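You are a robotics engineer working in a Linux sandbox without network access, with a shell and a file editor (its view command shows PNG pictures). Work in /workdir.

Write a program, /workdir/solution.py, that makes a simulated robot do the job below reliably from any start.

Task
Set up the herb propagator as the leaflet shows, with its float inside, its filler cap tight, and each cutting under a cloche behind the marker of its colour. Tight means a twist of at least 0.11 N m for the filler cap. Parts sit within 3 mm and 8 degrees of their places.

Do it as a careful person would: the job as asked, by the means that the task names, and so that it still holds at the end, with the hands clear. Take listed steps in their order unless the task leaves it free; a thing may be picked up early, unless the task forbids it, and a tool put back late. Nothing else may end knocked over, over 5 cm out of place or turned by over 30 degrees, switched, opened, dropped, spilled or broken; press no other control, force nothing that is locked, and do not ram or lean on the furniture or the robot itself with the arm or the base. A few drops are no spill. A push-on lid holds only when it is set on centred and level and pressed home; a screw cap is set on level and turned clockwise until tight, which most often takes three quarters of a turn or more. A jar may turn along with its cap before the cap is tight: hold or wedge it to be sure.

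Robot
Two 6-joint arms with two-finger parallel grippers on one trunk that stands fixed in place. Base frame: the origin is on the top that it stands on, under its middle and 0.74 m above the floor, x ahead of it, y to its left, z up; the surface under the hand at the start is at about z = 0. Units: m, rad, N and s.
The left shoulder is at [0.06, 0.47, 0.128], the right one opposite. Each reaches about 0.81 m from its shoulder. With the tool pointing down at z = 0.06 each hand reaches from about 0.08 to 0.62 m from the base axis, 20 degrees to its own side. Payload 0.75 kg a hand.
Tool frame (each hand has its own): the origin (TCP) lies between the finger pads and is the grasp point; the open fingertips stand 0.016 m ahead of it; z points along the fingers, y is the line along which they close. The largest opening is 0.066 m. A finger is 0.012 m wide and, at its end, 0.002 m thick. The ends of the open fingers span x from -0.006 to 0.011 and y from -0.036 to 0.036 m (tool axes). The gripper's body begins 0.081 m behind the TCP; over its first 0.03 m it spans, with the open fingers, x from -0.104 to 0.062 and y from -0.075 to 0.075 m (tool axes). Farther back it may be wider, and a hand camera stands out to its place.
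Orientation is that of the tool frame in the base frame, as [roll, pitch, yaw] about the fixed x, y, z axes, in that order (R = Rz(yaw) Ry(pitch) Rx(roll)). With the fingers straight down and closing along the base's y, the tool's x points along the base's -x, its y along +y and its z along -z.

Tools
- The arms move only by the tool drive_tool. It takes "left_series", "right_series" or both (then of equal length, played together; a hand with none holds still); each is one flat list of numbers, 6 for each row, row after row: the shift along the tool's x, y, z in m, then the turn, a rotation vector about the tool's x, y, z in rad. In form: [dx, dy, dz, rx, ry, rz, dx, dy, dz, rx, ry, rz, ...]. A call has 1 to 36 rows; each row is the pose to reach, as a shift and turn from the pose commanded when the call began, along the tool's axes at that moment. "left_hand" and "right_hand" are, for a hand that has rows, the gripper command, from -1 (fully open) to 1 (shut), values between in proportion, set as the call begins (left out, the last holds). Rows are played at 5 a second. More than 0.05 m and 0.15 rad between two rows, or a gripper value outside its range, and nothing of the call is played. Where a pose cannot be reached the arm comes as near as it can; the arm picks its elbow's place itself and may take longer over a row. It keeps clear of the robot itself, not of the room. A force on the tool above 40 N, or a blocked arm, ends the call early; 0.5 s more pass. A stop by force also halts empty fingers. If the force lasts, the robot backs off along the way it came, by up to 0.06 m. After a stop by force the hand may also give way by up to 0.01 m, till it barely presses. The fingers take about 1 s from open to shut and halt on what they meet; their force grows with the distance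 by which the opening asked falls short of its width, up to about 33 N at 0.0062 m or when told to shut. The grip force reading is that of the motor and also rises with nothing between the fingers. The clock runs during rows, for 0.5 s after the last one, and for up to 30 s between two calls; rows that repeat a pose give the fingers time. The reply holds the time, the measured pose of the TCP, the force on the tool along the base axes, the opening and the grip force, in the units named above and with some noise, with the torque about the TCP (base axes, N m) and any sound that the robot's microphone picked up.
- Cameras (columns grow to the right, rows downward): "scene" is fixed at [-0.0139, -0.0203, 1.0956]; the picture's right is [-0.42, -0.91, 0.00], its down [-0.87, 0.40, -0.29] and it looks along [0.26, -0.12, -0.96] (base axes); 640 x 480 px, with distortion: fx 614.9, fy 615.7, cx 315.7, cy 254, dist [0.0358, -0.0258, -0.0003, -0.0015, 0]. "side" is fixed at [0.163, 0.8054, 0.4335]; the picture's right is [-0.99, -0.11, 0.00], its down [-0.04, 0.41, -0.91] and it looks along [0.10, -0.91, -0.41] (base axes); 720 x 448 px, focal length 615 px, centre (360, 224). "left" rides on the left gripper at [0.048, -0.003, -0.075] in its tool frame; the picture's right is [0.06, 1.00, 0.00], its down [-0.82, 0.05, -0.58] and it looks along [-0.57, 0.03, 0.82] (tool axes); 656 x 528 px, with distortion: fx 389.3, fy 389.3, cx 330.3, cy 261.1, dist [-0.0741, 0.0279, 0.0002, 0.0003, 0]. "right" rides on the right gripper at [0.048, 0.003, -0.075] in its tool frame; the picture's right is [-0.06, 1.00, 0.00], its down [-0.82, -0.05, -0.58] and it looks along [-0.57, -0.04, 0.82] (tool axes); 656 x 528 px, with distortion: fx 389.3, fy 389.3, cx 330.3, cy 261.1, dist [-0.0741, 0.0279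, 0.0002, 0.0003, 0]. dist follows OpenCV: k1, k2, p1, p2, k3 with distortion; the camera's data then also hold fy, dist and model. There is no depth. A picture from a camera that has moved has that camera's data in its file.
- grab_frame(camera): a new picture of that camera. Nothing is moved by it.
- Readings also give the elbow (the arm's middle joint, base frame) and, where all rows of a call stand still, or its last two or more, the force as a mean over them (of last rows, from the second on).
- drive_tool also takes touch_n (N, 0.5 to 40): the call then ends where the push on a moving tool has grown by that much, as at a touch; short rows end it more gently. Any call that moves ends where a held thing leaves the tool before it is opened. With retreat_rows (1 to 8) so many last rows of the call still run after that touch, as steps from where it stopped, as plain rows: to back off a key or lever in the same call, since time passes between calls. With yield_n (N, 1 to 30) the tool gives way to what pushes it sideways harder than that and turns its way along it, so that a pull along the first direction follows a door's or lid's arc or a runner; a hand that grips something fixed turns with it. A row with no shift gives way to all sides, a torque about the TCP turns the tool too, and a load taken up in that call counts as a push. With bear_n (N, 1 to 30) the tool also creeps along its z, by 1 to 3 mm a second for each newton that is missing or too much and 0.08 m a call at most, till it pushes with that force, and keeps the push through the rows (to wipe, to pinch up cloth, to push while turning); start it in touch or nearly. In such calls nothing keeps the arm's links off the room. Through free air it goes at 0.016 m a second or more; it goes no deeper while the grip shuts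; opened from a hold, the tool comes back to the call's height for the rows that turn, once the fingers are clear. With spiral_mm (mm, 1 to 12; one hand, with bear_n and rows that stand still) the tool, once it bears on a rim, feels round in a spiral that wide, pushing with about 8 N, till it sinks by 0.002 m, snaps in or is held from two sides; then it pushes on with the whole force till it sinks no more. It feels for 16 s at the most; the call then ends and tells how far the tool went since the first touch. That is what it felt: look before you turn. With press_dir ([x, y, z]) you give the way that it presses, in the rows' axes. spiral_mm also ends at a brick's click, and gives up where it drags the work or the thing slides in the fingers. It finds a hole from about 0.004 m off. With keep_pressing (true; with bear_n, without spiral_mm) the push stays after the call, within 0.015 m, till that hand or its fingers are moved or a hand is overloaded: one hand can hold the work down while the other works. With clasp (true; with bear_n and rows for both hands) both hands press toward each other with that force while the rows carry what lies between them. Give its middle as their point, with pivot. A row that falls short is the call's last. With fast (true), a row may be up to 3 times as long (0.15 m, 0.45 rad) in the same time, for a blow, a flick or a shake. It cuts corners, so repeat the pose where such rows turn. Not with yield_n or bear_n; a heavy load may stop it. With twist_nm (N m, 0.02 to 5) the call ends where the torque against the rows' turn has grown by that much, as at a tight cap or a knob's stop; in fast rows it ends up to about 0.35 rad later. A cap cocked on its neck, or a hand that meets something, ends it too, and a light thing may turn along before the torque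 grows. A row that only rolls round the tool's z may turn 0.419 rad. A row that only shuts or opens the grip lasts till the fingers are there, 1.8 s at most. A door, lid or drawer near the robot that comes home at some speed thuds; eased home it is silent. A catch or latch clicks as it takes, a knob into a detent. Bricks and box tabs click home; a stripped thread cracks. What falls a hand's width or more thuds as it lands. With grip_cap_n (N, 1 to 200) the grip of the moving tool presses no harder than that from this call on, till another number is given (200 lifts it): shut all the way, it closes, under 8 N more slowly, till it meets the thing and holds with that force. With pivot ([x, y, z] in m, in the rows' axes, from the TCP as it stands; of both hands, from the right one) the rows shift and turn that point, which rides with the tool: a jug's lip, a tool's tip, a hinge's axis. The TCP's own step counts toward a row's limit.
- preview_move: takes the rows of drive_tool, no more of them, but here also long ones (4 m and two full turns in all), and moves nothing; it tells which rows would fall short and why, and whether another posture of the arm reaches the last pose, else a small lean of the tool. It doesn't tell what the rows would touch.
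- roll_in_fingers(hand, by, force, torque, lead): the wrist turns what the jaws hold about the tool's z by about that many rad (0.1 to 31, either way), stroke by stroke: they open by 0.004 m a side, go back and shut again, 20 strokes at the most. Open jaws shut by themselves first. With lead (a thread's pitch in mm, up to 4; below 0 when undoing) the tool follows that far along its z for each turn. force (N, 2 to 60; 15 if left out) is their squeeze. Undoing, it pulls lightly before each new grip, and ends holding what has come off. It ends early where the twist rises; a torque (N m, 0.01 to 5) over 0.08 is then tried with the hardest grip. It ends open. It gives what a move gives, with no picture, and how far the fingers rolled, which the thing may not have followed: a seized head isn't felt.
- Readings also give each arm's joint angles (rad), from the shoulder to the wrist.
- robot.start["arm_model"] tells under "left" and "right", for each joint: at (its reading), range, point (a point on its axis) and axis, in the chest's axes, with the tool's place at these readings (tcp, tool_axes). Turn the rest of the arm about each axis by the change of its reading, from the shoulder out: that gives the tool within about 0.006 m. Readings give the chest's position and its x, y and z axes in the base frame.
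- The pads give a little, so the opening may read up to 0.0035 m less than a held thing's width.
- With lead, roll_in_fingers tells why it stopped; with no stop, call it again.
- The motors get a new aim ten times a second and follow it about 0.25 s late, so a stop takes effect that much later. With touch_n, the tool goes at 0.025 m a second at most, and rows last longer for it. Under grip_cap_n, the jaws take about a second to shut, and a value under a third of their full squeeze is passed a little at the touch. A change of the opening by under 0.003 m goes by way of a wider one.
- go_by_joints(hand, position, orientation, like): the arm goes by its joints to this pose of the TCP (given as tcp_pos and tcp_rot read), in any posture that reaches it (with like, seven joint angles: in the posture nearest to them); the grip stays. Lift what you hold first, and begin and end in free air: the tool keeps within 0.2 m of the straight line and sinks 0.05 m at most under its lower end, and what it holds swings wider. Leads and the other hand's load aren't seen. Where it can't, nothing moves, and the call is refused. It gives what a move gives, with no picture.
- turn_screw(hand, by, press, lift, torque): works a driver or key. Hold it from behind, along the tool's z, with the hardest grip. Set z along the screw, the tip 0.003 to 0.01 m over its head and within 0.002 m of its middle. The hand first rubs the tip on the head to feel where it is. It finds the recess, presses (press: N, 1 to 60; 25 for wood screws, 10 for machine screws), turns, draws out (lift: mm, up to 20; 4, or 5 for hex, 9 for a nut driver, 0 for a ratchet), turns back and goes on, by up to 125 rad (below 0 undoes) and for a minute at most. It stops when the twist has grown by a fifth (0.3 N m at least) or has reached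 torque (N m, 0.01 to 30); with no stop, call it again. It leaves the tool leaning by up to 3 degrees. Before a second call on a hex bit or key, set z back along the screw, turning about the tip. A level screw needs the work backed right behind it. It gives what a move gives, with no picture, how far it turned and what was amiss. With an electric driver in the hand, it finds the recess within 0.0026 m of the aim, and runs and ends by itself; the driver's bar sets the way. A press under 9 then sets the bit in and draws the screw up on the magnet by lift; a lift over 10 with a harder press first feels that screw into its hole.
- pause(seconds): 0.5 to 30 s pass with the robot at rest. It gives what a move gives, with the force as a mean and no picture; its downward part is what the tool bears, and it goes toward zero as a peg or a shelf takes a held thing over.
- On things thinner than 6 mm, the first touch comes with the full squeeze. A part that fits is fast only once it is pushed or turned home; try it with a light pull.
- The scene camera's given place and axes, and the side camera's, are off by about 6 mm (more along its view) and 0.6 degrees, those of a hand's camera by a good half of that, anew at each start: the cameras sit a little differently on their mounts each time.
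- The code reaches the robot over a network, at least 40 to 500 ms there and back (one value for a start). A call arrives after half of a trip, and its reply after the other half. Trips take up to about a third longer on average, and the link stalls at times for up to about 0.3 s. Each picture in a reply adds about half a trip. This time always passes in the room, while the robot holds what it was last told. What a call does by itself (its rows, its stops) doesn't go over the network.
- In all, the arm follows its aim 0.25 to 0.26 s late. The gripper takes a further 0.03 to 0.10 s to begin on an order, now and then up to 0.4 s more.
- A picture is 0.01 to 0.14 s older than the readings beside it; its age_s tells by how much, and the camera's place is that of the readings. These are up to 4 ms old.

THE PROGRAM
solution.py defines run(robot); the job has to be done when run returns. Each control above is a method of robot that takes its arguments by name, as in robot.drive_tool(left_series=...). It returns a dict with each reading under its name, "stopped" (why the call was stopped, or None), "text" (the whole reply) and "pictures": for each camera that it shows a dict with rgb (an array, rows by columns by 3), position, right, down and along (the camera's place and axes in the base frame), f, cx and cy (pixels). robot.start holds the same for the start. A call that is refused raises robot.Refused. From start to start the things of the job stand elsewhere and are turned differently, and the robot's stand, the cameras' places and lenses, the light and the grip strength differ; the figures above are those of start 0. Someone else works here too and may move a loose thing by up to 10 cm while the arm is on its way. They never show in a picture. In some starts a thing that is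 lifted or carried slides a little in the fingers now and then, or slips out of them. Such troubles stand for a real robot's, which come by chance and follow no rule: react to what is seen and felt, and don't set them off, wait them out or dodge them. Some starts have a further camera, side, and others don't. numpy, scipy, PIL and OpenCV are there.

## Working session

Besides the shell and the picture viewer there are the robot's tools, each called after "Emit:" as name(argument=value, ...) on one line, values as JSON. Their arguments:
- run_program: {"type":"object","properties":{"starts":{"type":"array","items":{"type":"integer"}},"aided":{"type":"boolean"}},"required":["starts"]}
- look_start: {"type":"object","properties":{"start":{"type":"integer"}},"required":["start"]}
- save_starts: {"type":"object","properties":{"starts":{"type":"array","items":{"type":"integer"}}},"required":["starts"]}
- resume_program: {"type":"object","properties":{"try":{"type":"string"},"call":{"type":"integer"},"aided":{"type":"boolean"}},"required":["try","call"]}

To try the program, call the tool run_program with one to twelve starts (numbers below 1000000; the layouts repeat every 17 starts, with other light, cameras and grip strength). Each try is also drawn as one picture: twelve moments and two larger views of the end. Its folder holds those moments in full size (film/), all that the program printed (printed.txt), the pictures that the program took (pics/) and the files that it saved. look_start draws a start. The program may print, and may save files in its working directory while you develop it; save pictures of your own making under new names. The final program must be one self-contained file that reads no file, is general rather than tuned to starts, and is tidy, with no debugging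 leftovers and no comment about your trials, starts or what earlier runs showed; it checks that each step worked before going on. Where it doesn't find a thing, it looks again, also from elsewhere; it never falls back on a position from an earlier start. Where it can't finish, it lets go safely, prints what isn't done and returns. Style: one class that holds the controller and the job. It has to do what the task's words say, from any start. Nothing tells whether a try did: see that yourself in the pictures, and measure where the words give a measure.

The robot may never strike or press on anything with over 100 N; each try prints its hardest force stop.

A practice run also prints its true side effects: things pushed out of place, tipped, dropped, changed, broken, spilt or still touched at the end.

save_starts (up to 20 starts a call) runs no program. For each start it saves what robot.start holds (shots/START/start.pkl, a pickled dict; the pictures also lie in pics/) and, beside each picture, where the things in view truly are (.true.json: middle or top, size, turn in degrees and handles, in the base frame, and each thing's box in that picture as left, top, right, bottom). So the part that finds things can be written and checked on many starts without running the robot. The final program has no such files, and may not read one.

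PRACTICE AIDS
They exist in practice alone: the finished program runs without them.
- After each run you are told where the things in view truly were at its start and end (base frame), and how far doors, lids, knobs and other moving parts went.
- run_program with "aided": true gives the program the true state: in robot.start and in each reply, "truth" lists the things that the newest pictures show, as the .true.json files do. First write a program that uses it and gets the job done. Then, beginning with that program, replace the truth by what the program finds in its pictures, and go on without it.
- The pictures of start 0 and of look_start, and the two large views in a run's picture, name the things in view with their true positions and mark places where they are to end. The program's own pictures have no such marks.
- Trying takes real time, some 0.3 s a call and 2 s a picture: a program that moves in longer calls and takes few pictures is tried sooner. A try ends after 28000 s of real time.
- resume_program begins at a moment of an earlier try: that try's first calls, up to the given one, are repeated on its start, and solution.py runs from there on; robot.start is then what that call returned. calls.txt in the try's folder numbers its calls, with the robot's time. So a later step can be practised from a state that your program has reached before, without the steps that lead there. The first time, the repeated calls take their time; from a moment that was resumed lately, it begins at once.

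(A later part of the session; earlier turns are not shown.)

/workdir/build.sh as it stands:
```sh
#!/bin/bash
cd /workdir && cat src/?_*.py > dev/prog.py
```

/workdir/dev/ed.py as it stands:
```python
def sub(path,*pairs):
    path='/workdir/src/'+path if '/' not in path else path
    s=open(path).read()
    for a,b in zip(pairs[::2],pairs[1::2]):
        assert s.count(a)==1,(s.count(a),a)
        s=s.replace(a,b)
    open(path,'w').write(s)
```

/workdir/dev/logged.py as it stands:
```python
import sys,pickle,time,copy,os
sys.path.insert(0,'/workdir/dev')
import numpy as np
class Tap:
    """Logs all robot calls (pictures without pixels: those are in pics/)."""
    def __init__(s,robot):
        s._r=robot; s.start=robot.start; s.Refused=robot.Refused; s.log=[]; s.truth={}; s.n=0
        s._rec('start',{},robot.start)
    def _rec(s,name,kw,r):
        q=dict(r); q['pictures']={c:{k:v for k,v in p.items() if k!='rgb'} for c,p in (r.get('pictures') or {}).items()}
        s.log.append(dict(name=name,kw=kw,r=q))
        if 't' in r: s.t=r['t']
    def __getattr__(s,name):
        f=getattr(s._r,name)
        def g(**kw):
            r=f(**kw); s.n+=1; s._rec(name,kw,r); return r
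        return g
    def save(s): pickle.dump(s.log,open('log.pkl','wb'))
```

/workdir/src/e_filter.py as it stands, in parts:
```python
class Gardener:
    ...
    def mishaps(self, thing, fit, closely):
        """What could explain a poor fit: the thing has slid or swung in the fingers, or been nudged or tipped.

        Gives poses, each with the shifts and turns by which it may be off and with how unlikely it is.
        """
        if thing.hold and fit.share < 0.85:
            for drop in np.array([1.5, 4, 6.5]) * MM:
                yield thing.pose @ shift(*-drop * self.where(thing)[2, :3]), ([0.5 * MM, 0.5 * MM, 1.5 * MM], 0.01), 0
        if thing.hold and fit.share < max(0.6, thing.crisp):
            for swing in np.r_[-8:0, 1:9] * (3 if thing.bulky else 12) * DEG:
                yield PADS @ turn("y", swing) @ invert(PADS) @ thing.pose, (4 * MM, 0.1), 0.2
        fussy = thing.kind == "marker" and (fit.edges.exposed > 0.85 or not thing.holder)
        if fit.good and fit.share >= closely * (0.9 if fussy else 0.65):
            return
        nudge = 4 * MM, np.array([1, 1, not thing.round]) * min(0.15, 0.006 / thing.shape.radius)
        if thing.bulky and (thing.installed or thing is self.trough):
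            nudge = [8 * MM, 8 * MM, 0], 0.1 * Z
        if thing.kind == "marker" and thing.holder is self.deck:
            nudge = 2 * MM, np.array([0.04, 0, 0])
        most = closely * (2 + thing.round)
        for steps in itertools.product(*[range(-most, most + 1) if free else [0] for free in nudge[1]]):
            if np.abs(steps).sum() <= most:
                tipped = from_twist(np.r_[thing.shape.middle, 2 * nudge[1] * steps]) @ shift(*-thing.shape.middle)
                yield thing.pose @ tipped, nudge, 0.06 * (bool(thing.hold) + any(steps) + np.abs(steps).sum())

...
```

```bash
cd /workdir; cat src/f_motion.py src/g_plan.py
```

```text
    # ------------------------------------------------------------ moving

    def call(self, control, **arguments):
        reply = getattr(self.robot, control)(**arguments)
        for arm in self.arms:
            self.read_arm(arm, reply)
        return reply

    @staticmethod
    def joints_for(arm, tool):
        return inverse(arm.side, invert(arm.holder.pose) @ tool) - arm.offsets

    def command_anew(self, arm, joints):
        """Sends the arm to an absolute pose, from which later rows can be counted."""
        tool = forward(arm.side, joints)
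        self.call("go_by_joints", hand=arm.name, position=tool[:3, 3].tolist(),
                  orientation=Rotation.from_matrix(tool[:3, :3]).as_euler("xyz").tolist(),
                  like=np.insert(joints, 2, 0).tolist())
        arm.command = joints

    def relax(self):
        """Commands both arms to where they are, which ends any strain and makes their commands known."""
        for arm in self.arms:
            with contextlib.suppress(self.robot.Refused):
                self.command_anew(arm, arm.joints - joint_loads(arm.joints)[0])

    def play(self, arm, commands, opening=None, **options):
        """Plays a path through joint commands; if it is cut short, tells why."""
        rows = []
        for first, last in zip([arm.command, *commands], commands):
            tools = [forward(arm.side, joints) for joints in np.linspace(first, last, 9)]
            pace = max(max(norm(step[:3]) / 0.04, norm(step[3:]) / 0.13) for step in map(between, tools, tools[1:]))
            rows += list(np.linspace(first, last, int(8 * pace) + 2)[1:])
        if opening is not None:
            options[f"{arm.name}_hand"] = float(np.clip(1 - 2 * opening / FULL_OPENING, -1, 1))
        for start in range(0, len(rows), ROWS):
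            origin, batch = forward(arm.side, arm.command), rows[start:start + ROWS]
            series = np.ravel([between(origin, forward(arm.side, row)) for row in batch]).tolist()
            reply = self.call("drive_tool", **{f"{arm.name}_series": series}, **options)
            arm.command = batch[-1]
            if reply["stopped"] or "out of reach" in reply["text"]:
                arm.command = arm.joints
                self.relax()
                return reply["stopped"] or "out of reach"
        return None

    def drive(self, arm, commands, opening=None, **options):
        if reason := self.play(arm, commands, opening, **options):
            raise RuntimeError(f"the {arm.name} arm's move was cut short ({reason.split(';')[0]})")
        if self.has_dropped(arm):
            raise RuntimeError(f"the {arm.load.name} slipped out of the fingers")

    @staticmethod
    def has_dropped(arm):
        return arm.load is not None and arm.opening < 0.6 * arm.grasp

    def ensure_reach(self, arm, *tools):
        origin = forward(arm.side, arm.command)
        rows = [between(origin, forward(arm.side, self.joints_for(arm, tool))) for tool in tools]
        if "fall short" in self.robot.preview_move(**{f"{arm.name}_series": np.ravel(rows).tolist()})["text"]:
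            raise RuntimeError(f"the {arm.name} arm would fall short")

    def set_fingers(self, arm, opening, **options):
        self.drive(arm, [arm.command], opening, **options)

    def step(self, arm, tool):
        """A short straight move that leads each joint by its sag and its friction."""
        wanted = self.joints_for(arm, tool)
        if joint_room(wanted) < -0.03:
            raise RuntimeError(f"the {arm.name} arm is at the end of its reach")
        sag, friction = joint_loads(wanted)
        change, strain = wanted - arm.joints, arm.command + joint_loads(arm.joints)[0] - arm.joints
        lead = np.sign(change) * np.clip(np.sign(change) * strain, 0.8 * friction, 1.5 * friction + 0.003)
        command = np.where(np.abs(change) > 0.0005, wanted + lead - sag, arm.command)
        start = self.where(arm)
        way = between(start, tool)
        between_ends = np.linspace(0, 1, int(norm(way[:3]) / 0.015) + 2)[1:]
        self.drive(arm, [self.joints_for(arm, start @ from_twist(way * part_)) + command - wanted
                         for part_ in between_ends])

    def settle(self, arm, tool, tolerance=0.6 * MM):
        """Corrects the hand's pose. Its height, in which the joints stick most, matters least."""
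        point = arm.load.pose[:3, 3] if arm.load else FINGERTIP * MM * Z
        for _ in range(5):
            miss = (carry(self.where(arm), point) - carry(tool, point)) * (1, 1, 0.25)
            skew = norm(between(self.where(arm), tool)[3:])
            if np.hypot(norm(miss), 0.05 * skew) < tolerance or arm.force[2] > FIRM_TOUCH:
                return
            self.step(arm, tool)

    def obstacles(self, arm, without=()):
        return np.vstack([carry(pose, shape.skin) for shape, pose in self.bodies(None, [arm, arm.load, *without])])

    @staticmethod
    def clearance(arm, joints, opening, obstacles, load=None):
        """How near the hand, the forearm and a load come to the table or the obstacles."""
        _, wrist, tool = arm.holder.pose @ arm_frames(arm.side, joints + arm.offsets)
        near = obstacles[(np.abs(obstacles - wrist[:3, 3]) < (0.4 if load else 0.3)).all(1)]
        points = carry(invert(tool), near)
        close = points[(np.abs(points - (-0.02, 0, -0.1)) < (0.12, 0.11, 0.16)).all(1)]
        folded = np.c_[close[:, 0], np.abs(close[:, 1]) - opening / 2, close[:, 2]]
        gaps = [distance_to(FINGER, folded), distance_to(HAND_BODY, close) - 3 * MM,
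                distance_to(LINK.solids, carry(invert(wrist), near)) - 8 * MM,
                carry(tool, HAND_CORNERS)[:, 2].min() - 11 * MM, body_room(forward(arm.side, joints)) / 2 + 0.01]
        if load:
            gaps.append(distance_to([load.box], carry(invert(load.pose), points)))
        return min(gaps)

    def travel(self, arm, end, opening=None):
        """Swings the arm to a posture, over all that is in the way."""
        start, obstacles = arm.joints, self.obstacles(arm)
        widest = max(arm.opening, opening or 0)
        ends = [(forward(arm.side, joints)[:3, 3], self.clearance(arm, joints, widest, obstacles, arm.load))
                for joints in (start, end)]

        def margin(joints):
            at = forward(arm.side, joints)[:3, 3]
            needed = min(0.025, *[gap - 2 * MM + 0.25 * norm(at - point) for point, gap in ends])
            return self.clearance(arm, joints, widest, obstacles, arm.load) - needed

        routes = []
        for rise in (0, 0.1, 0.2, 0.35, 0.55):
            lift = rise * np.array([0, -1, 0, 0, 0, 0])
            route = [start, start + lift, end + lift, end] if rise else [start, end]
            worst = min(margin(joints) for first, last in zip(route, route[1:])
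                        for joints in np.linspace(first, last, int(np.abs(last - first) @ JOINT_LEVERS / 0.025) + 2))
            routes.append((worst, route))
            if worst >= 0:
                break
        worst, route = max(routes, key=first_of)
        if worst < -0.015:
            raise RuntimeError(f"the {arm.name} arm finds no clear way")
        sag, friction = joint_loads(end)
        heading = np.where(end != route[-2], end - route[-2], end - start)
        command = end - sag + np.clip(3 * heading, -0.8 * friction, 0.8 * friction)
        self.drive(arm, [joints - joint_loads(joints)[0] for joints in route[1:-1]] + [command] * 2, opening)

    def park(self, *arms):
        for arm in arms:
            if np.abs(arm.joints - arm.home)[:3].max() > 0.1:
                self.travel(arm, arm.home)

    def other(self, arm):
        return self.arms[arm is self.arms[0]]

    def vantage(self, arm, point, distance, thing, slant):
        """A pose of the tool whose camera sees a point from a side that hasn't been tried lately, or None."""
        choices = []
        for yaw, lean in itertools.product(np.arange(0, 360, 20) * DEG, np.arange(-60, 46, 15) * DEG):
            tool = turn("z", yaw) @ turn("y", np.pi + lean)
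            sight = tool[:3, :3] @ SIGHT_LINE
            eye = point - distance * sight
            tool[:3, 3] = eye - tool[:3, :3] @ arm.camera.pose[:3, 3]
            joints = self.joints_for(arm, tool)
            if joint_room(joints) > 0.1:
                stale = sum(np.exp(-(norm(tool[:3, 3] - old[:3, 3]) / distance) ** 2 * 4
                                   - norm(between(tool, old)[3:]) ** 2) for old in self.vantages[-4:])
                effort = 0.25 * np.abs(joints - arm.joints).max() + 0.3 * abs(lean)
                choices.append((2 * stale + effort + 1.5 * abs(angle_between(sight, -Z) - slant), tool, joints))
        obstacles, best = self.obstacles(arm), (np.inf, None)
        for cost, tool, joints in sorted(choices, key=first_of):
            if cost < best[0] and self.clearance(arm, joints, FULL_OPENING, obstacles, arm.load) > 0.025:
                cost += 3 * self.obscurity(thing, tool @ arm.camera.pose, arm) if thing else 0
                best = min(best, (cost, tool), key=first_of)
        return best[1]

    def inspect(self, point, distance, chosen, thing=None, slant=20 * DEG):
        """Looks at a point with the chosen arm's camera or, where that can't get there, with the other one."""
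        for arm, stretch in itertools.product((chosen, self.other(chosen)), (1, 1.4)):
            self.park(self.other(arm))
            tool = self.vantage(arm, point, stretch * distance, thing, slant)
            if tool is not None:
                self.vantages.append(tool)
                self.travel(arm, self.joints_for(arm, tool), None if arm.load else FULL_OPENING)
                return self.look(arm.camera, thing)
        return Record(shows=lambda _: False)

    def obscurity(self, thing, camera, arm):
        """How much of a thing is hidden from a camera at a pose, or is seen edge-on."""
        seen = invert(camera) @ self.where(thing)
        points = carry(seen, thing.shape.skin[::len(thing.shape.skin) // 60])
        depth = cast([(shape, invert(camera) @ pose) for shape, pose in self.bodies(None, [thing, arm])],
                     spots_of(points))[0]
        return np.mean(depth < points[:, 2] - 2 * MM) + edge_on(thing, invert(seen)[:3, 3]) / 2

    # ------------------------------------------------------------ planning

    def seats(self, thing):
        """What a part is to sit on, and its poses there, each with a cost."""
        if thing.kind == "float":
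            return self.trough, [(shift(*np.r_[WELL, 5.5] * MM), 0)]
        if thing.kind == "deck":
            return self.trough, [(shift(z=DECK_TOP), 0)]
        if thing.kind == "cap":
            return self.deck, [(shift(*np.multiply(NECK, MM), height), 0) for height in (CAP_LOOSE, CAP_TIGHT)]
        if thing.kind == "marker":
            seat = shift(STATIONS[thing.colour] * MM, MARKER_ROW * MM)
            return self.deck, [(seat, 0), (seat @ turn("z", np.pi), 8)]
        taken = [other.pose[0, 3] for other in self.all_of(thing.kind) if other.installed and other is not thing]
        free = [x * MM for colour, x in STATIONS.items()
                if thing.colour in (None, colour) and all(abs(x * MM - other) > 0.03 for other in taken)]
        depth = {"pot": 36.3, "cutting": 14, "cloche": 0}[thing.kind]
        return self.deck, [(shift(x, POT_ROW * MM, -depth * MM), 0) for x in free]

    def stances(self, thing, pose, rise):
        """The cheapest stance for each arm and kind of hold in which a thing at a pose is held and lifted."""
        built = [other for other in self.things if other.installed and other is not thing]
        loose = self.obstacles(self.arms[0], [thing, *built, *self.arms])
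        firm = np.vstack([carry(pose, thing.shape.skin)] + [carry(self.where(one), one.shape.skin) for one in built])
        local, obstacles = carry(invert(pose), firm), []
        for grip_ in thing.grips:
            away = norm(local - np.array(grip_.at) * MM, axis=1)
            touchable = (away < grip_.width / 2 + 0.012) | ((away < 0.06) & (local[:, 2] < grip_.floor * MM))
            obstacles.append(np.vstack([loose, firm[~touchable]]))
        floor, options = carry(pose, thing.shape.skin)[:, 2].min(), []
        for hold, arm in itertools.product(holds_of(thing, pose), self.arms):
            tool = pose @ hold.pose
            postures = [self.joints_for(arm, tool)]
            least, slope = 0.02 if hold.grace else 0.06, abs(tool[2, 1])
            lowest = carry(tool, FINGER[0].hull)[:, 2].min() - slope * (hold.grip.width + FINGER_PLAY) / 2
            if joint_room(postures[0]) < least or lowest < floor - 3 * MM * hold.grace:
                continue
            postures += [self.joints_for(arm, tool @ shift(z=-LOOK_BACK)), self.joints_for(arm, shift(z=rise) @ tool)]
            room = min(map(joint_room, postures))
            if room >= least:
                failures = sum(kinship(tool, old) for old in self.failed_stances)
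                cost = (hold.cost / 2 + 0.8 * angle_between(tool[:3, 2], -Z) ** 2 + ramp(room, 0.35, 0.06)
                        + slope ** 2 + 0.03 * abs(postures[0][5]) + 1.5 * failures)
                options.append(Record(cost=cost, arm=arm, hold=hold, pose=pose, postures=postures))
        best = {}
        for option in sorted(options, key=cost_of):
            key = option.arm.name, *option.hold.key
            if key in best and best[key].cost <= option.cost:
                continue
            gap = min(self.clearance(option.arm, joints, option.hold.grip.width + FINGER_PLAY, obstacles[key[1]])
                      for joints in option.postures[:2])
            option.cost += 2.5 * ramp(gap, 0.02, MM) ** 2
            if gap > (-3 * MM if option.hold.grace else MM):
                best[key] = min(option, best.get(key, option), key=cost_of)
        return best

    @staticmethod
    def carries(thing, picks, places, support, extra, final=True):
        """The ways to take a thing in one of some stances and to put it down in one of the others."""
        for key in picks.keys() & places.keys():
            pick, place = picks[key], places[key]
            if place.hold.grip.final or not final:
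                yield Record(cost=pick.cost + place.cost + extra, thing=thing, arm=pick.arm, hold=pick.hold,
                             goal=place.pose @ turn("z", place.hold.bearing - pick.hold.bearing),
                             support=support, final=final)

    def picks(self, thing):
        if thing.hold:
            key = thing.holder.name, thing.hold.key[0], "held", 0
            return {key: Record(cost=0.0, arm=thing.holder, hold=Record(bearing=0.0))}
        return self.stances(thing, self.where(thing), self.lift_of(thing))

    def stopovers(self, thing):
        """Supports and poses where a part can wait for a new grip, the handiest first.

        These are open places on the bare table and, for a marker, first the others' empty sockets.
        """
        if thing.kind == "marker":
            yield self.deck, [self.where(self.deck) @ seat for other in self.all_of("marker")
                              if not other.installed and other is not thing for seat, _ in self.seats(other)[1]]
        others = self.obstacles(self.arms[0], [thing, *self.arms])
        spots = np.array(list(itertools.product(np.arange(0.08, 0.58, 0.02), np.arange(-0.56, 0.57, 0.02))))
        room = cKDTree(others[others[:, 2] < 0.15, :2]).query(spots)[0]
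        usable = (room > thing.shape.radius + 0.02) & (cKDTree(self.boards[:, :2]).query(spots)[0] > 0.055)
        reach, away = norm(np.abs(spots) - shoulder(1)[:2], axis=1), norm(spots - self.middle(thing)[:2], axis=1)
        merit = 6 * np.minimum(room, 0.13) - 2 * np.abs(reach - 0.35) - 0.5 * away
        while usable.any():
            spot = spots[np.argmax(np.where(usable, merit, -np.inf))]
            usable &= norm(spots - spot, axis=1) > 0.12
            yield None, [shift(*spot, -rest.height) @ turn("z", yaw * DEG) @ rest.pose
                         for rest in thing.rests if rest.steady for yaw in rest.yaws[::2]]

    def foremost(self, things):
        """Those of some like parts that should go next.

        One that has been handled may be in the way of the others. The marker with the farthest
        socket may have to change hands in a nearer one.
        """
        things = [thing for thing in things if thing.carried] or things
        if things[0].kind != "marker":
            return things
        base = carry(invert(self.where(self.deck)), shoulder(self.nearest_arm(self.tray[:3, 3]).side))
        return [max(things, key=lambda marker: abs(STATIONS[marker.colour] * MM - base[0]))]

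    def plan(self, things):
        """The best next carry for one of the things: into its seat or, failing that, to where it can be regripped."""
        plans, known, ends = [], {}, []
        for thing in things:
            support, seats = self.seats(thing)
            if thing.name not in known:
                known[thing.name] = [(self.stances(thing, self.where(support) @ seat, thing.halts[0] + HOVER), cost)
                                     for seat, cost in seats[:1 if thing.round else 2]]
            picks = self.picks(thing)
            ends.append((thing, picks))
            for places, cost in known[thing.name]:
                plans += self.carries(thing, picks, places, support, cost + (thing.misses if thing.hold else 0))
        for thing, picks in ends:
            least = min(map(cost_of, picks.values()), default=np.inf)
            for count, (stand, poses) in enumerate(self.stopovers(thing)):
                if min(map(cost_of, plans), default=np.inf) <= least + 4 + count / 2:
                    break
                for pose in poses:
                    midway = self.stances(thing, pose, 0.03)
                    onward = [carry_.cost for places, cost in known[thing.name]
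                              for carry_ in self.carries(thing, midway, places, support, cost)]
                    if onward:
                        plans += self.carries(thing, picks, midway, stand, min(onward) + 1.5, final=False)
        if not plans:
            for thing in things:
                thing.confirmed, thing.judged = bool(thing.hold), False
            raise RuntimeError(f"no hand can bring the {things[0].name} to its place")
        return min(plans, key=cost_of)

    @staticmethod
    def lift_of(thing):
        return max(0.03, thing.halts[0] + 5 * MM if thing.holder else 0)
```

```bash
cd /workdir/dev && python - <<'EOF'
from ed import sub
sub('e_filter.py', """        if thing.hold and fit.share < 0.85:
""", """        if thing.hold and fit.share < (0.85 if thing.kind == "marker" else 0.65):
""")
EOF
cd /workdir; ./build.sh; python dev/lint.py; cat solution.py; cat dev/trial.py; cat dev/sum.sh; cat dev/res.sh
```

```text
unused function run
unused function __init__
import sys; sys.path.insert(0,'/workdir/dev')
from trial import *
def run(robot):
    trial(robot)
"""Dev harness: traces the program into trace.txt, snapshots its state for resume_program."""
import sys,pickle,time,os,traceback,copy
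sys.path.insert(0,'/workdir/dev')
from tools import *
from logged import Tap
def f3(v,k=1000,n=1): return '['+' '.join(f'{x*k:.{n}f}' for x in np.ravel(v))+']'
class Traced(Gardener):
    until=1e18; dumps={}; out=None; truth=None; stop_after=None; fits=None
    def say(s,*a):
        r=s.robot
        print(f'{r.n:4d} {getattr(r,"t",0):6.1f}',*a,file=Traced.out,flush=True)
    def snapshot(s,tag):
        if isinstance(s.robot,Tap):
            d={k:v for k,v in s.__dict__.items() if k not in('robot','fits')}
            os.makedirs('state',exist_ok=True); pickle.dump(d,open(f'state/{s.robot.n}.pkl','wb'))
        s.say('== SNAP',tag,f'cpu {time.process_time():.0f}')
    def call(s,control,**kw):
        r=super().call(control,**kw); s.last=r
        snd=[l for l in r['text'].split('\n') if 'sound' in l.lower() or 'heard' in l.lower()]
        if r['stopped'] or snd or control not in('drive_tool','go_by_joints'): s.say('  !',control,r['stopped'],snd,r.get('fingers rolled',''))
        return r
    def measure(s,view,thing,*a,**k):
        f=super().measure(view,thing,*a,**k)
        if f: view.__dict__.setdefault('fits',[]).append((thing,f))
        return f
    def look(s,camera,subject=None):
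        before=None if subject is None else s.where(subject)
        ix=lambda n:None if n is None else [n is m for m in s.nodes].index(True)
        K=('pose','offsets','joints','opening','found','confirmed','installed','carried','well_votes','slopes','gauged')
        Traced.dumps[s.robot.n+1]=dict(cam=ix(camera),subject=ix(subject),cov=s.covariance.copy(),fix=[p for _,p in s.fixtures],nodes=[dict({k:copy.copy(getattr(n,k)) for k in K if hasattr(n,k)},holder=ix(n.holder),load=ix(getattr(n,'load',None))) for n in s.nodes])
        v=super().look(camera,subject); s.views=getattr(s,'views',0)+1
        if Traced.fits is not None: Traced.fits.append((s.robot.n,v,subject)); v.picture=overlay(s,v,1)
        tr=s.robot.log[-1]['r'].get('truth'); E=errors(s,tr['things'] if isinstance(tr,dict) else tr) if tr else {}
        txt=''
        for t,f in getattr(v,'fits',[]):
            if t is subject or t is s.deck or t is s.trough or (f.plain and not f.good):
                txt+=f' {t.name}:{f.share:.2f}/s{f.surprise:.0f}/e{f.edges.exposed:.2f}{"" if f.good else "X"}'
        if subject is not None:
            i=[t is subject for t in s.things].index(True); d=s.where(subject)@invert(before)
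            txt+=' chg'+f3(carry(d,s.middle(subject))-s.middle(subject))+f' tilt{np.degrees(angle_between(s.where(subject)[:3,2],Z)):.1f}'
            if i in E: txt+=' ERR'+f3(E[i][0])+f'{E[i][1]:.0f}'
        s.say(f'  look#{s.views}',camera.name,txt); return v
    def step(s,arm,tool,*a,**k):
        try: return super().step(arm,tool,*a,**k)
        finally:
            W=s.where(arm); s.say('    step',arm.name[0],'z%.1f'%(W[2,3]*1e3),'miss',f3(W[:3,3]-tool[:3,3]),'%.1f'%np.degrees(norm(between(W,tool)[3:])),'F',f3(s.last[arm.name+'_force'],1),'w%.1f'%(arm.opening*1e3),'g%.0f'%s.last[arm.name+'_grasp_force'])
    def advance(s,arm,goal,*a,**k):
        r=super().advance(arm,goal,*a,**k); s.say('   advance left %.1f'%(r*1e3)); return r
    def travel(s,arm,*a,**k):
        r=super().travel(arm,*a,**k); s.say('   travel',arm.name[0],f3(s.where(arm)[:3,3],1000,0),'w%.1f'%(arm.opening*1e3)); return r
    def set_fingers(s,arm,opening,**k):
        r=super().set_fingers(arm,opening,**k); s.say('   fingers %.1f -> %.1f'%(opening*1e3,arm.opening*1e3),'g%.0f'%s.last[arm.name+'_grasp_force']); return r
    def plan(s,things):
        p=super().plan(things); s.say(' PLAN',p.thing.name,p.arm.name,getattr(p.hold,'key','HELD'),'%.1f'%p.cost,'seat' if p.support else 'TABLE',f3(s.middle(p.thing),1000,0)); return p
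    def survey(s,needed):
        r=super().survey(needed); M=[t.name for t in s.things if not t.found],[t.name for t in s.things[1:] if t.found and not t.confirmed]
        if any(M): s.say(' SURVEY missing, doubt',*M)
    def verify(s,thing,*a):
        try: return super().verify(thing,*a)
        finally:
            sup=s.seats(thing)[0]; P=s.relative(sup,thing)[0]
            s.say(' VERIFY',thing.name,thing.installed,f3(P[:3,3]),'rot',f3(between(np.eye(4),P)[3:],57.3))
    def clear_hands(s):
        s.snapshot(s.undone()[0][0]); prog.print=lambda *a:(s.say(' TROUBLE',*a),isinstance(s.robot,Tap) and 'Setback' not in a[0] and print(a[0][:50])); return super().clear_hands()
    def undone(s):
        U=super().undone()
        if time.time()>Traced.until: return []
        return [] if Traced.stop_after and U and Traced.stop_after in U[0][0] else U
def go_on(g):
    real=g.command_anew; n=[0]
    def skip(*a):
        n[0]+=1
        if n[0]==2: del g.command_anew
    g.command_anew=skip; g.work()
def grade(T):
    """Worst offsets from the truth list."""
    by=lambda n:[x for x in T if NAMES.get(x['name'])==n]; out=[]
    if not by('deck') or not by('trough'): return 'no deck in view'
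    def rel(x,ref):
        d=(np.array(x['centre'])-ref['centre'])*1e3; return turn('z',-ref['yaw']*DEG)[:3,:3]@d
    D,TR=by('deck')[0],by('trough')[0]
    want=[('deck',TR,(0,0,41)),('float',TR,(37.5,-30,15)),('cap',D,(-37.5,-34,13))]
    for c,x in STATIONS.items(): want+=[('pot',D,(x,19,-16)),(c+' cutting',D,(x,19,19)),('cloche',D,(x,19,39)),(c+' marker',D,(x,-40,22))]
    for n,ref,p in want:
        e,tilt=min([(norm(rel(x,ref)-p),x['tilt']) for x in by(n)],default=(999,0))
        if e>2 or tilt>5: out.append(f'{n} {e:.1f}/{tilt}')
    return ', '.join(out) or 'all within 2 mm'
def trial(robot,state=None,todo=None,stop_after=None):
    robot=Tap(robot); Traced.out=open('trace.txt','w'); Traced.stop_after=stop_after
    os.system('cp /workdir/dev/prog.py prog_used.py')
    try:
        if state:
            Traced.until=time.time()+600
            g=Traced.__new__(Traced); g.__dict__.update(pickle.load(open(state,'rb'))); g.robot=robot; open('resumed','w').write(state); [t.__dict__.update(f.__dict__) for t,f in zip(g.things,make_kit())]; (todo or go_on)(g)
        else:
            Traced.until=time.time()+3000; g=Traced(robot); g.work()
        if 'truth' in robot.start: print('GRADE',grade(robot.grab_frame(camera='scene')['truth']))
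        print('time %.0f calls %d cpu %.0f'%(robot.t,robot.n,time.process_time()))
    finally: robot.save(); pickle.dump(Traced.dumps,open('looks.pkl','wb'))
class Rerun:
    """Gives the logged replies again, whatever is asked."""
    class Refused(Exception): pass
    def __init__(s,run,until=None):
        s.L=load_log(run); s.start=with_rgb(s.L[0]['r']) if os.path.exists(f'/workdir/runs/{run}/pics/000_scene.png') else None; s.n=0; s.log=s.L[:1]; s.until=until
    def __getattr__(s,name):
        if name=='t': raise AttributeError
        def g(**kw):
            if s.n==s.until or s.n+1>=len(s.L): raise KeyboardInterrupt
            s.n+=1; e=s.L[s.n]; s.log.append(e)
            if e['name']!=name: print('diverged at',s.n); raise KeyboardInterrupt
            if 't' in e['r']: s.t=e['r']['t']
            return with_rgb(e['r'])
        return g
def rerun(run,snap,until,todo=go_on):
    """Replays a try offline from a snapshot; gives the controller at call `until`."""
    if snap is None: snap=max(int(f[:-4]) for f in os.listdir(f'/workdir/runs/{run}/state') if int(f[:-4])<until)
    r=Rerun(run,until); r.n=snap; Traced.out=open('/workdir/tmp/trace.txt','w'); Traced.fits=[]
    g=Traced.__new__(Traced); g.__dict__.update(pickle.load(open(f'/workdir/runs/{run}/state/{snap}.pkl','rb'))); g.robot=r
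    try: todo(g)
    except KeyboardInterrupt: pass
    return g

def looks(run,pick=lambda n,name:True):
    """Gives (call, controller, camera, subject, truth) before each recorded look, with the present code."""
    r=Replay(run); g=Traced(r); D=pickle.load(open(f'/workdir/runs/{run}/looks.pkl','rb')); Traced.out=open('/workdir/tmp/trace.txt','w')
    for n,d in D.items():
        subject=None if d['subject'] is None else g.nodes[d['subject']]
        if n>=len(r.L) or not pick(n,subject.name if subject else ''): continue
        for node,v in zip(g.nodes,d['nodes']):
            node.__dict__.update({k:copy.copy(x) for k,x in v.items() if k!='load'}); node.holder=None if v['holder'] is None else g.nodes[v['holder']]
            if hasattr(node,'offsets'): node.load=None if v['load'] is None else g.nodes[v['load']]
        for t in g.things: t.hold=any(t is a.load for a in g.arms) or None
        if 'gauged' not in d['nodes'][1]:
            for a in g.arms: a.gauged=g.trough.installed
        g.covariance=d['cov'].copy(); g.fixtures=list(zip(FIXTURES+[b.holders for b in BOARDS],d['fix']))
        r.cur=r.L[n]; r.log=[r.L[n]]; r.n=n; T=r.L[n]['r'].get('truth')
        yield n,g,g.nodes[d['cam']],subject,(T['things'] if isinstance(T,dict) else T)
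#!/bin/bash
# sum.sh NNN : setbacks of all tries of a run
for d in /workdir/runs/$1_*; do echo "${d##*/}: $(grep TROUBLE $d/trace.txt | sed -E 's/^ *([0-9]+) .*TROUBLE (Setback: )?(the )?/\1 /; s/arm.s move was cut short.*left the tool.*/SLIP/' | uniq -c -f1 | sed -E 's/^ *1 //; s/^ +([0-9]+) /\1x /' | cut -c1-${2:-60} | head -${3:-16} | tr '\n' '|')"; done
#!/bin/bash
# res.sh run call : makes solution.py resume from that snapshot
/workdir/build.sh
printf 'import sys; sys.path.insert(0,"/workdir/dev")\nfrom trial import *\ndef run(robot):\n    trial(robot,state="/workdir/runs/%s/state/%s.pkl")\n' $1 $2 > /workdir/solution.py
```

```bash
cd /workdir; cat src/b_models.py; sed -n 1,60p src/a_geometry.py
```

```text
# ---------------------------------------------------------------- the kit, the hand and the room

STATIONS = {"red": -75, "blue": 0, "yellow": 75}
POT_ROW, MARKER_ROW, NECK, WELL = 19, -40, (-37.5, -34), (37.5, -30)
DECK_TOP = 0.068
CAP_LOOSE, CAP_TIGHT, CAP_LEAD = 14.5 * MM, 9.5 * MM, 2.5 * MM / (2 * np.pi)
CAP_TWIST = 0.14
RARE = 0.2


def grip(at, width, bite, top, floor, closing=None, cost=0.0, leans=range(-130, 131, 10), final=True, across=1):
    """A place to pinch a part.

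    The point `at` lies `bite` behind the fingertips and `across` along the tool's x. A leaning hand
    holds higher, up to `top`, to keep its tips above `floor`. `closing` is the bearing of the line
    along which the fingers close, or None where the part is round. A grip that isn't `final` serves
    only to shift the part.
    """
    return Record(at=at, width=width * MM, bite=bite, top=top, floor=floor, closing=closing, cost=cost,
                  leans=leans, final=final, across=across)


def resting(tilt, height=4, wobble=0.03, rarity=0.0, axis="y", yaws=range(0, 360, 15), steady=False):
    """A way that a part may lie: tipped by so many degrees, its lowest point at a height over the table."""
    return Record(pose=turn(axis, tilt * DEG), height=height * MM, wobble=wobble, rarity=rarity, yaws=yaws,
                  steady=steady)


def part(kind, solids, paints, rests, grips=(), colour=None, round_=True, halts=(), drop=3, flaw=0.25, crisp=0.45):
    """A part, with its origin under its middle.

    `paints` weighs the colours by which it is found, the first being the main one. `halts` are the
    heights over its seat at which it is centred, just before it enters something, and from `drop`
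    over its seat it slides home by itself. `flaw` is how far its edges may seem off, and `crisp`
    the share of them that a good fit finds at the least.
    """
    shape = shape_of(solids)
    for rest in rests:
        centred = rest.pose @ shift(*-shape.middle)
        rest.pose = shift(z=rest.height - carry(centred, shape.skin)[:, 2].min()) @ centred
        if round_ and abs(centred[2, 2]) > 0.999:
            rest.yaws = [0]
    box = block(*np.c_[shape.skin.min(0), shape.skin.max(0)] / MM, "", 50)
    return Record(kind=kind, name=f"{colour} {kind}" if colour else kind, colour=colour, shape=shape, box=box,
                  paints=paints, rests=rests, grips=grips, round=round_, bulky=shape.radius > 0.1,
                  halts=np.multiply(halts, MM), drop=drop * MM, flaw=flaw * MM, crisp=crisp)


def walls(inset, zs, paint, pitch):
    """A band along the outline that the trough and the deck share."""
    x0, x1, y0, y1 = 113 + inset, 118 - inset, 54 + inset, 59 - inset
    spans = [((-x0, x0), (y0, y1)), ((-x0, x0), (-y1, -y0)), ((x0, x1), (-y0, y0)), ((-x1, -x0), (-y0, y0))]
    return [block(xs, ys, zs, paint, pitch) for xs, ys in spans]


def make_trough():
    """The glazed walls mirror the table, so only the rim's own contour and the well count as edges."""
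    solids = [*walls(0.3, (59, 61), "rim", 5), *walls(0.35, (2, 59), "soft", 8),
              block((-115, 115), (-56, 56), (3, 5), "green", 99),
              lathe([(18.2, 27.3), (16.5, 27.3)], "soft", 9, WELL),
              lathe([(16.5, 27.3), (15.2, 27.3)], "rim", 2, WELL)]
    return part("trough", solids, {"green": 1}, [resting(0, 2, 0.001)], round_=False, flaw=0.5, crisp=0.55)


def make_deck():
    """Its flanks are bright or dark as the light falls, so their edges don't count."""
    bores = [(x, POT_ROW, 21) for x in STATIONS.values()] + [(*WELL, 5.9)]
    solids = [block((-118, 118), (-59, 59), (-0.01, 0), "white", 6, bores), *walls(0, (-6, -0.02), "flank", 20),
              lathe([(11, 0), (11, 20), (7.9, 20)], "white", 3, NECK),
              lathe([(7.9, 20), (0, 20)], "plain", 9, NECK)]
    solids += [block((x - 9.6, x + 9.6), (MARKER_ROW - 5.6, MARKER_ROW + 5.6), (0, 15.8), colour)
               for colour, x in STATIONS.items()]
    grips = [grip((0, MARKER_ROW, 10), 11.2, 7, 13, 2, 90),
             grip((0, MARKER_ROW, 10), 19.2, 7, 13, 2, 0, cost=0.6),
             grip((*NECK, 12), 22, 9, 16, 2, 42, cost=0.9)]
    return part("deck", solids, {"white": 0.6, "red": 0.2, "yellow": 0.2}, [resting(0, 18, 0.08)], grips,
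                round_=False, halts=[29], flaw=0.15, crisp=0.7)


def make_float():
    solids = [lathe([(3.95, 18), (3.95, 79), (0, 79)], "orange", 2),
              lathe([(0, 18), (13.9, 18)], "bright"), lathe([(0, 0), (13.9, 0), (13.9, 17.9)], "wood")]
    grips = [grip((0, 0, 72), 8, 8, 75, 60), grip((0, 0, 64), 8, 2.5, 66, 58, cost=1)]
    rests = [resting(0, 6, steady=True), resting(97, 4, 0.1, 0.15, steady=True),
             *[resting(tilt, 8, 0.15, RARE) for tilt in (30, 50, 70)]]
    return part("float", solids, {"orange": 1}, rests, grips, halts=[28], drop=10)


def make_cap():
    solids = [lathe([(0, 0.5), (15.05, 0.5), (15.05, 13.2), (0, 13.2)], "black", 2.5)]
    return part("cap", solids, {"black": 1}, [resting(0, 6, steady=True), resting(90, rarity=0.15)],
                [grip((0, 0, 9), 30, 6, 12, 2.5)], halts=[13])


def make_pot():
    solids = [lathe([(0, 0.3), (16, 0.3), (20.5, 36.3), (24.5, 36.3), (24.5, 47.6), (0, 47.6)], "black")]
    grips = [grip((0, 0, 43.5), 49, 6, 45.5, 37), grip((0, 0, 42), 49, 9, 45.5, 35, cost=0.1)]
    rests = [resting(0, steady=True), resting(77, 4, 0.04, steady=True), resting(180, rarity=0.1)]
    return part("pot", solids, {"black": 1}, rests, grips, halts=[41], drop=14)


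def make_cutting(colour):
    """Its second shape, `potted`, is what shows of it over its pot's rim."""
    collar, top = (lathe([(0, z), (19.4, z), (19.4, 35.6), (0, 35.6)], colour) for z in (14.4, 24.8))
    stem = lathe([(0, 0), (1.8, 0), (1.8, 14.4)], "leaf")
    leaves = lathe([(4, 35.6), (5, 46), (14, 55), (13, 66), (0, 74)], "leaf")
    grips = [grip((0, 0, 31.5), 39, 5, 33.5, 25.5), grip((0, 0, 20), 39, 4, 20, 10, final=False)]
    rests = [resting(0, 10, 0.05), resting(100, 2, 0.12, steady=True),
             *[resting(tilt, 4, 0.1, 0.15) for tilt in (38, 140)]]
    cutting = part("cutting", [collar, stem, leaves], {colour: 0.75, "leaf": 0.25}, rests, grips, colour,
                   halts=[30, 14], drop=6)
    cutting.potted = shape_of([top, leaves])
    return cutting


def make_cloche():
    solids = [lathe([(28.8, 0), (28.8, 58.5), (26.6, 66), (16, 72.5), (0, 72.5)], "glass", 4),
              lathe([(7.85, 72.5), (7.85, 85.3), (0, 85.3)], "white")]
    grips = [grip((0, 0, 81), 16, 6, 84, 74.5, leans=range(-60, 61, 10))]
    rests = [resting(0, 6, 0.02, steady=True), resting(90, 4, 0.06, 0.1)]
    return part("cloche", solids, {"glass": 0.85, "white": 0.15}, rests, grips, halts=[67, 2.5])


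def make_marker(colour):
    """Lying flat, it is pinched by its edges with one corner of the fingertips, or drawn clear by its stem."""
    solids = [block((-18.85, 18.85), (-1.6, 1.6), (28.3, 51.3), colour, 2),
              block((-6.1, 6.1), (-1.6, 1.6), (1, 28.3), colour, 3),
              block((-6.1, 6.1), (-1.6, 1.6), (0, 1), colour, 0.6)]
    grips = [grip((0, 0, 44), 4, 9, 46, 28, 90), grip((0, 0, 43), 38, 8, 46, 28, 0, cost=0.3),
             *[grip((0, 0, 42), 38, 1.7, 42, 28, 0, cost=1.5, across=across) for across in (-0.7, 7)],
             grip((0, 0, 15), 12.2, 1.7, 15, 0, 0, cost=1.5, leans=(-110, -90, -70, 70, 90, 110), final=False)]
    rests = [resting(0, 8), resting(-90, 4, 0.08, 0.1, "x", steady=True), resting(72, 4, 0.15, RARE),
             *[resting(tilt, 4, 0.25, RARE, "x") for tilt in (-50, -130)]]
    return part("marker", solids, {colour: 1}, rests, grips, colour, round_=False, halts=[21], drop=8)


def make_leaflet():
    sheet = [(x + back, y, z) for back in (0, 3) for y in (-210, 210) for x, z in ((0, 2), (148, 258))]
    return part("leaflet", [wedge(sheet, "paper", 12)], {"paper": 1.2}, [resting(0, 2, 0.01, yaws=(-15, 0, 15))],
                round_=False, flaw=4, crisp=0.6)


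def make_kit():
    kit = [make_leaflet(), make_trough(), make_deck(), make_float()]
    kit += [make(colour) for make in (make_cutting, make_marker) for colour in STATIONS]
    return kit + [make() for make in (make_pot, make_cloche) for _ in STATIONS] + [make_cap()]


def finger_solids(half_opening, sign, paint="black"):
    tip = [(-16, 3.9, -25), (-1.7, 0, 15.3), (-20, 20, -25), (-1.7, 2.7, 15.3),
           (19, 3.9, -25), (8, 0, 15.3), (16.3, 20, -25), (8, 2.7, 15.3)]
    root = [(-28, 4, -75), (-24, 3.9, -25), (-28, 28, -75), (-24, 24, -25),
            (30, 4, -75), (26, 3.9, -25), (30, 28, -75), (26, 26, -25)]
    return [wedge([(x, sign * (y + half_opening / MM), z) for x, y, z in corners], colour, pitch)
            for corners, colour, pitch in ((tip, paint, 2), (root, "blind", 12))]


FINGER = finger_solids(0, 1)
HAND_BODY = [block((-36, 32), (-78, 78), (-98, -73), "blind", 15),
             block((30, 64), (-14, 14), (-93, -71), "blind", 15),
             block((-108, -30), (-27, 27), (-138, -98), "blind", 15),
             block((-38, 34), (-40, 40), (-230, -98), "blind", 15)]
HAND = shape_of(HAND_BODY)
HAND_CORNERS = np.vstack([solid.hull for solid in HAND_BODY])
LINK = shape_of([block((-35, 35), (-40, 40), (-300, 20), "blind", 20)])
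ROBOT_FEET = [shape_of([lathe([(110, 0), (110, 22), (65, 22), (65, 165), (0, 165)], "blind", 12, (60, y)),
                        block((-125, 0), (y - 55, y + 55), (0, 70), "blind", 20)]) for y in (470, -470)]
MAST = shape_of([lathe([(52, 0), (52, 30), (35, 80), (0, 80)], "blind", 10),
                 wedge([(x + back, y, z) for x in (-25, 25) for y in (-25, 25)
                        for back, z in ((0, 60), (-150, 500))], "blind", 15)])
SILL = shape_of([block((660, 700), (-800, 800), (60, 130), "paper", 25),
                 block((720, 730), (-800, 800), (0, 500), "paper", 100)])
FIXTURES = ROBOT_FEET + [MAST, SILL]
BOARDS = [
    Record(ground=block((-135, 135), (-50, 230), (0, 8), "", 25),
           packed=[("marker", x, 0) for x in (-75, 0, 75)] + [("cutting", x, 90) for x in (-80, 0, 80)],
           holders=shape_of([lathe([(15, 8), (15, 24), (0, 24)], "", 4, (x, 90)) for x in (-80, 0, 80)]
                            + [block((x - 10, x + 10), (-6, 6), (8, 24), "blind", 4) for x in (-75, 0, 75)])),
    Record(ground=block((-135, 135), (-215, 65), (0, 8), "", 25),
           packed=[("deck", 0, 0), ("float", -85, -175), ("cap", -85, -115),
                   ("cloche", 80, -185), ("cloche", -11, -146), ("cloche", 76, -97)],
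           holders=shape_of([lathe([(18.5, 8), (18.5, 16), (15.5, 16)], "", 4, (-85, -175))]
                            + [block((x - 5, x + 5), (-49, 49), (8, 24), "", 4) for x in (-40, 40)]))]


"""Sets up the herb propagator: float, deck, filler cap, net pots, cuttings, cloches, markers.

Every part has a shape model whose outline is fitted to the pictures. One Kalman filter keeps the
parts' poses together with the errors of the arms and cameras, so each look also calibrates the
robot. Grasps and paths are planned against these models, and each part is measured in its place
before the next one is fetched. Shapes are given in millimetres, all else in metres and radians.
"""
import collections
import contextlib
import functools
import itertools
import operator
from types import SimpleNamespace as Record

import cv2
import numpy as np
from scipy.linalg import block_diag
from scipy.spatial import ConvexHull, cKDTree
from scipy.spatial.transform import Rotation

MM = 0.001
DEG = np.pi / 180
Y, Z = np.eye(3)[1:]
norm = np.linalg.norm
first_of, cost_of = operator.itemgetter(0), operator.attrgetter("cost")


# ---------------------------------------------------------------- poses

def shift(x=0.0, y=0.0, z=0.0):
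    pose = np.eye(4)
    pose[:3, 3] = x, y, z
    return pose


def turn(axis, angle):
    i, j = {"x": (1, 2), "y": (2, 0), "z": (0, 1)}[axis]
    pose = np.eye(4)
    pose[i, i] = pose[j, j] = np.cos(angle)
    pose[j, i] = np.sin(angle)
    pose[i, j] = -pose[j, i]
    return pose


def invert(pose):
    result = np.eye(4)
    result[:3, :3] = pose[:3, :3].T
    result[:3, 3] = -pose[:3, 3] @ pose[:3, :3]
    return result


def carry(pose, points):
    return points @ pose[:3, :3].T + pose[:3, 3]


def from_twist(twist):
    pose = shift(*twist[:3])
    pose[:3, :3] = cv2.Rodrigues(np.array(twist[3:], float))[0]
    return pose
```

```bash
cd /workdir; sed -i 's/time.time()+3000/time.time()+3400/' dev/trial.py; ./build.sh; cp dev/sol_trial.py solution.py; df -h /workdir | tail -1; du -sh runs
```

```text
/dev/vda        252G   14G   69G  17% /
11G	runs
```

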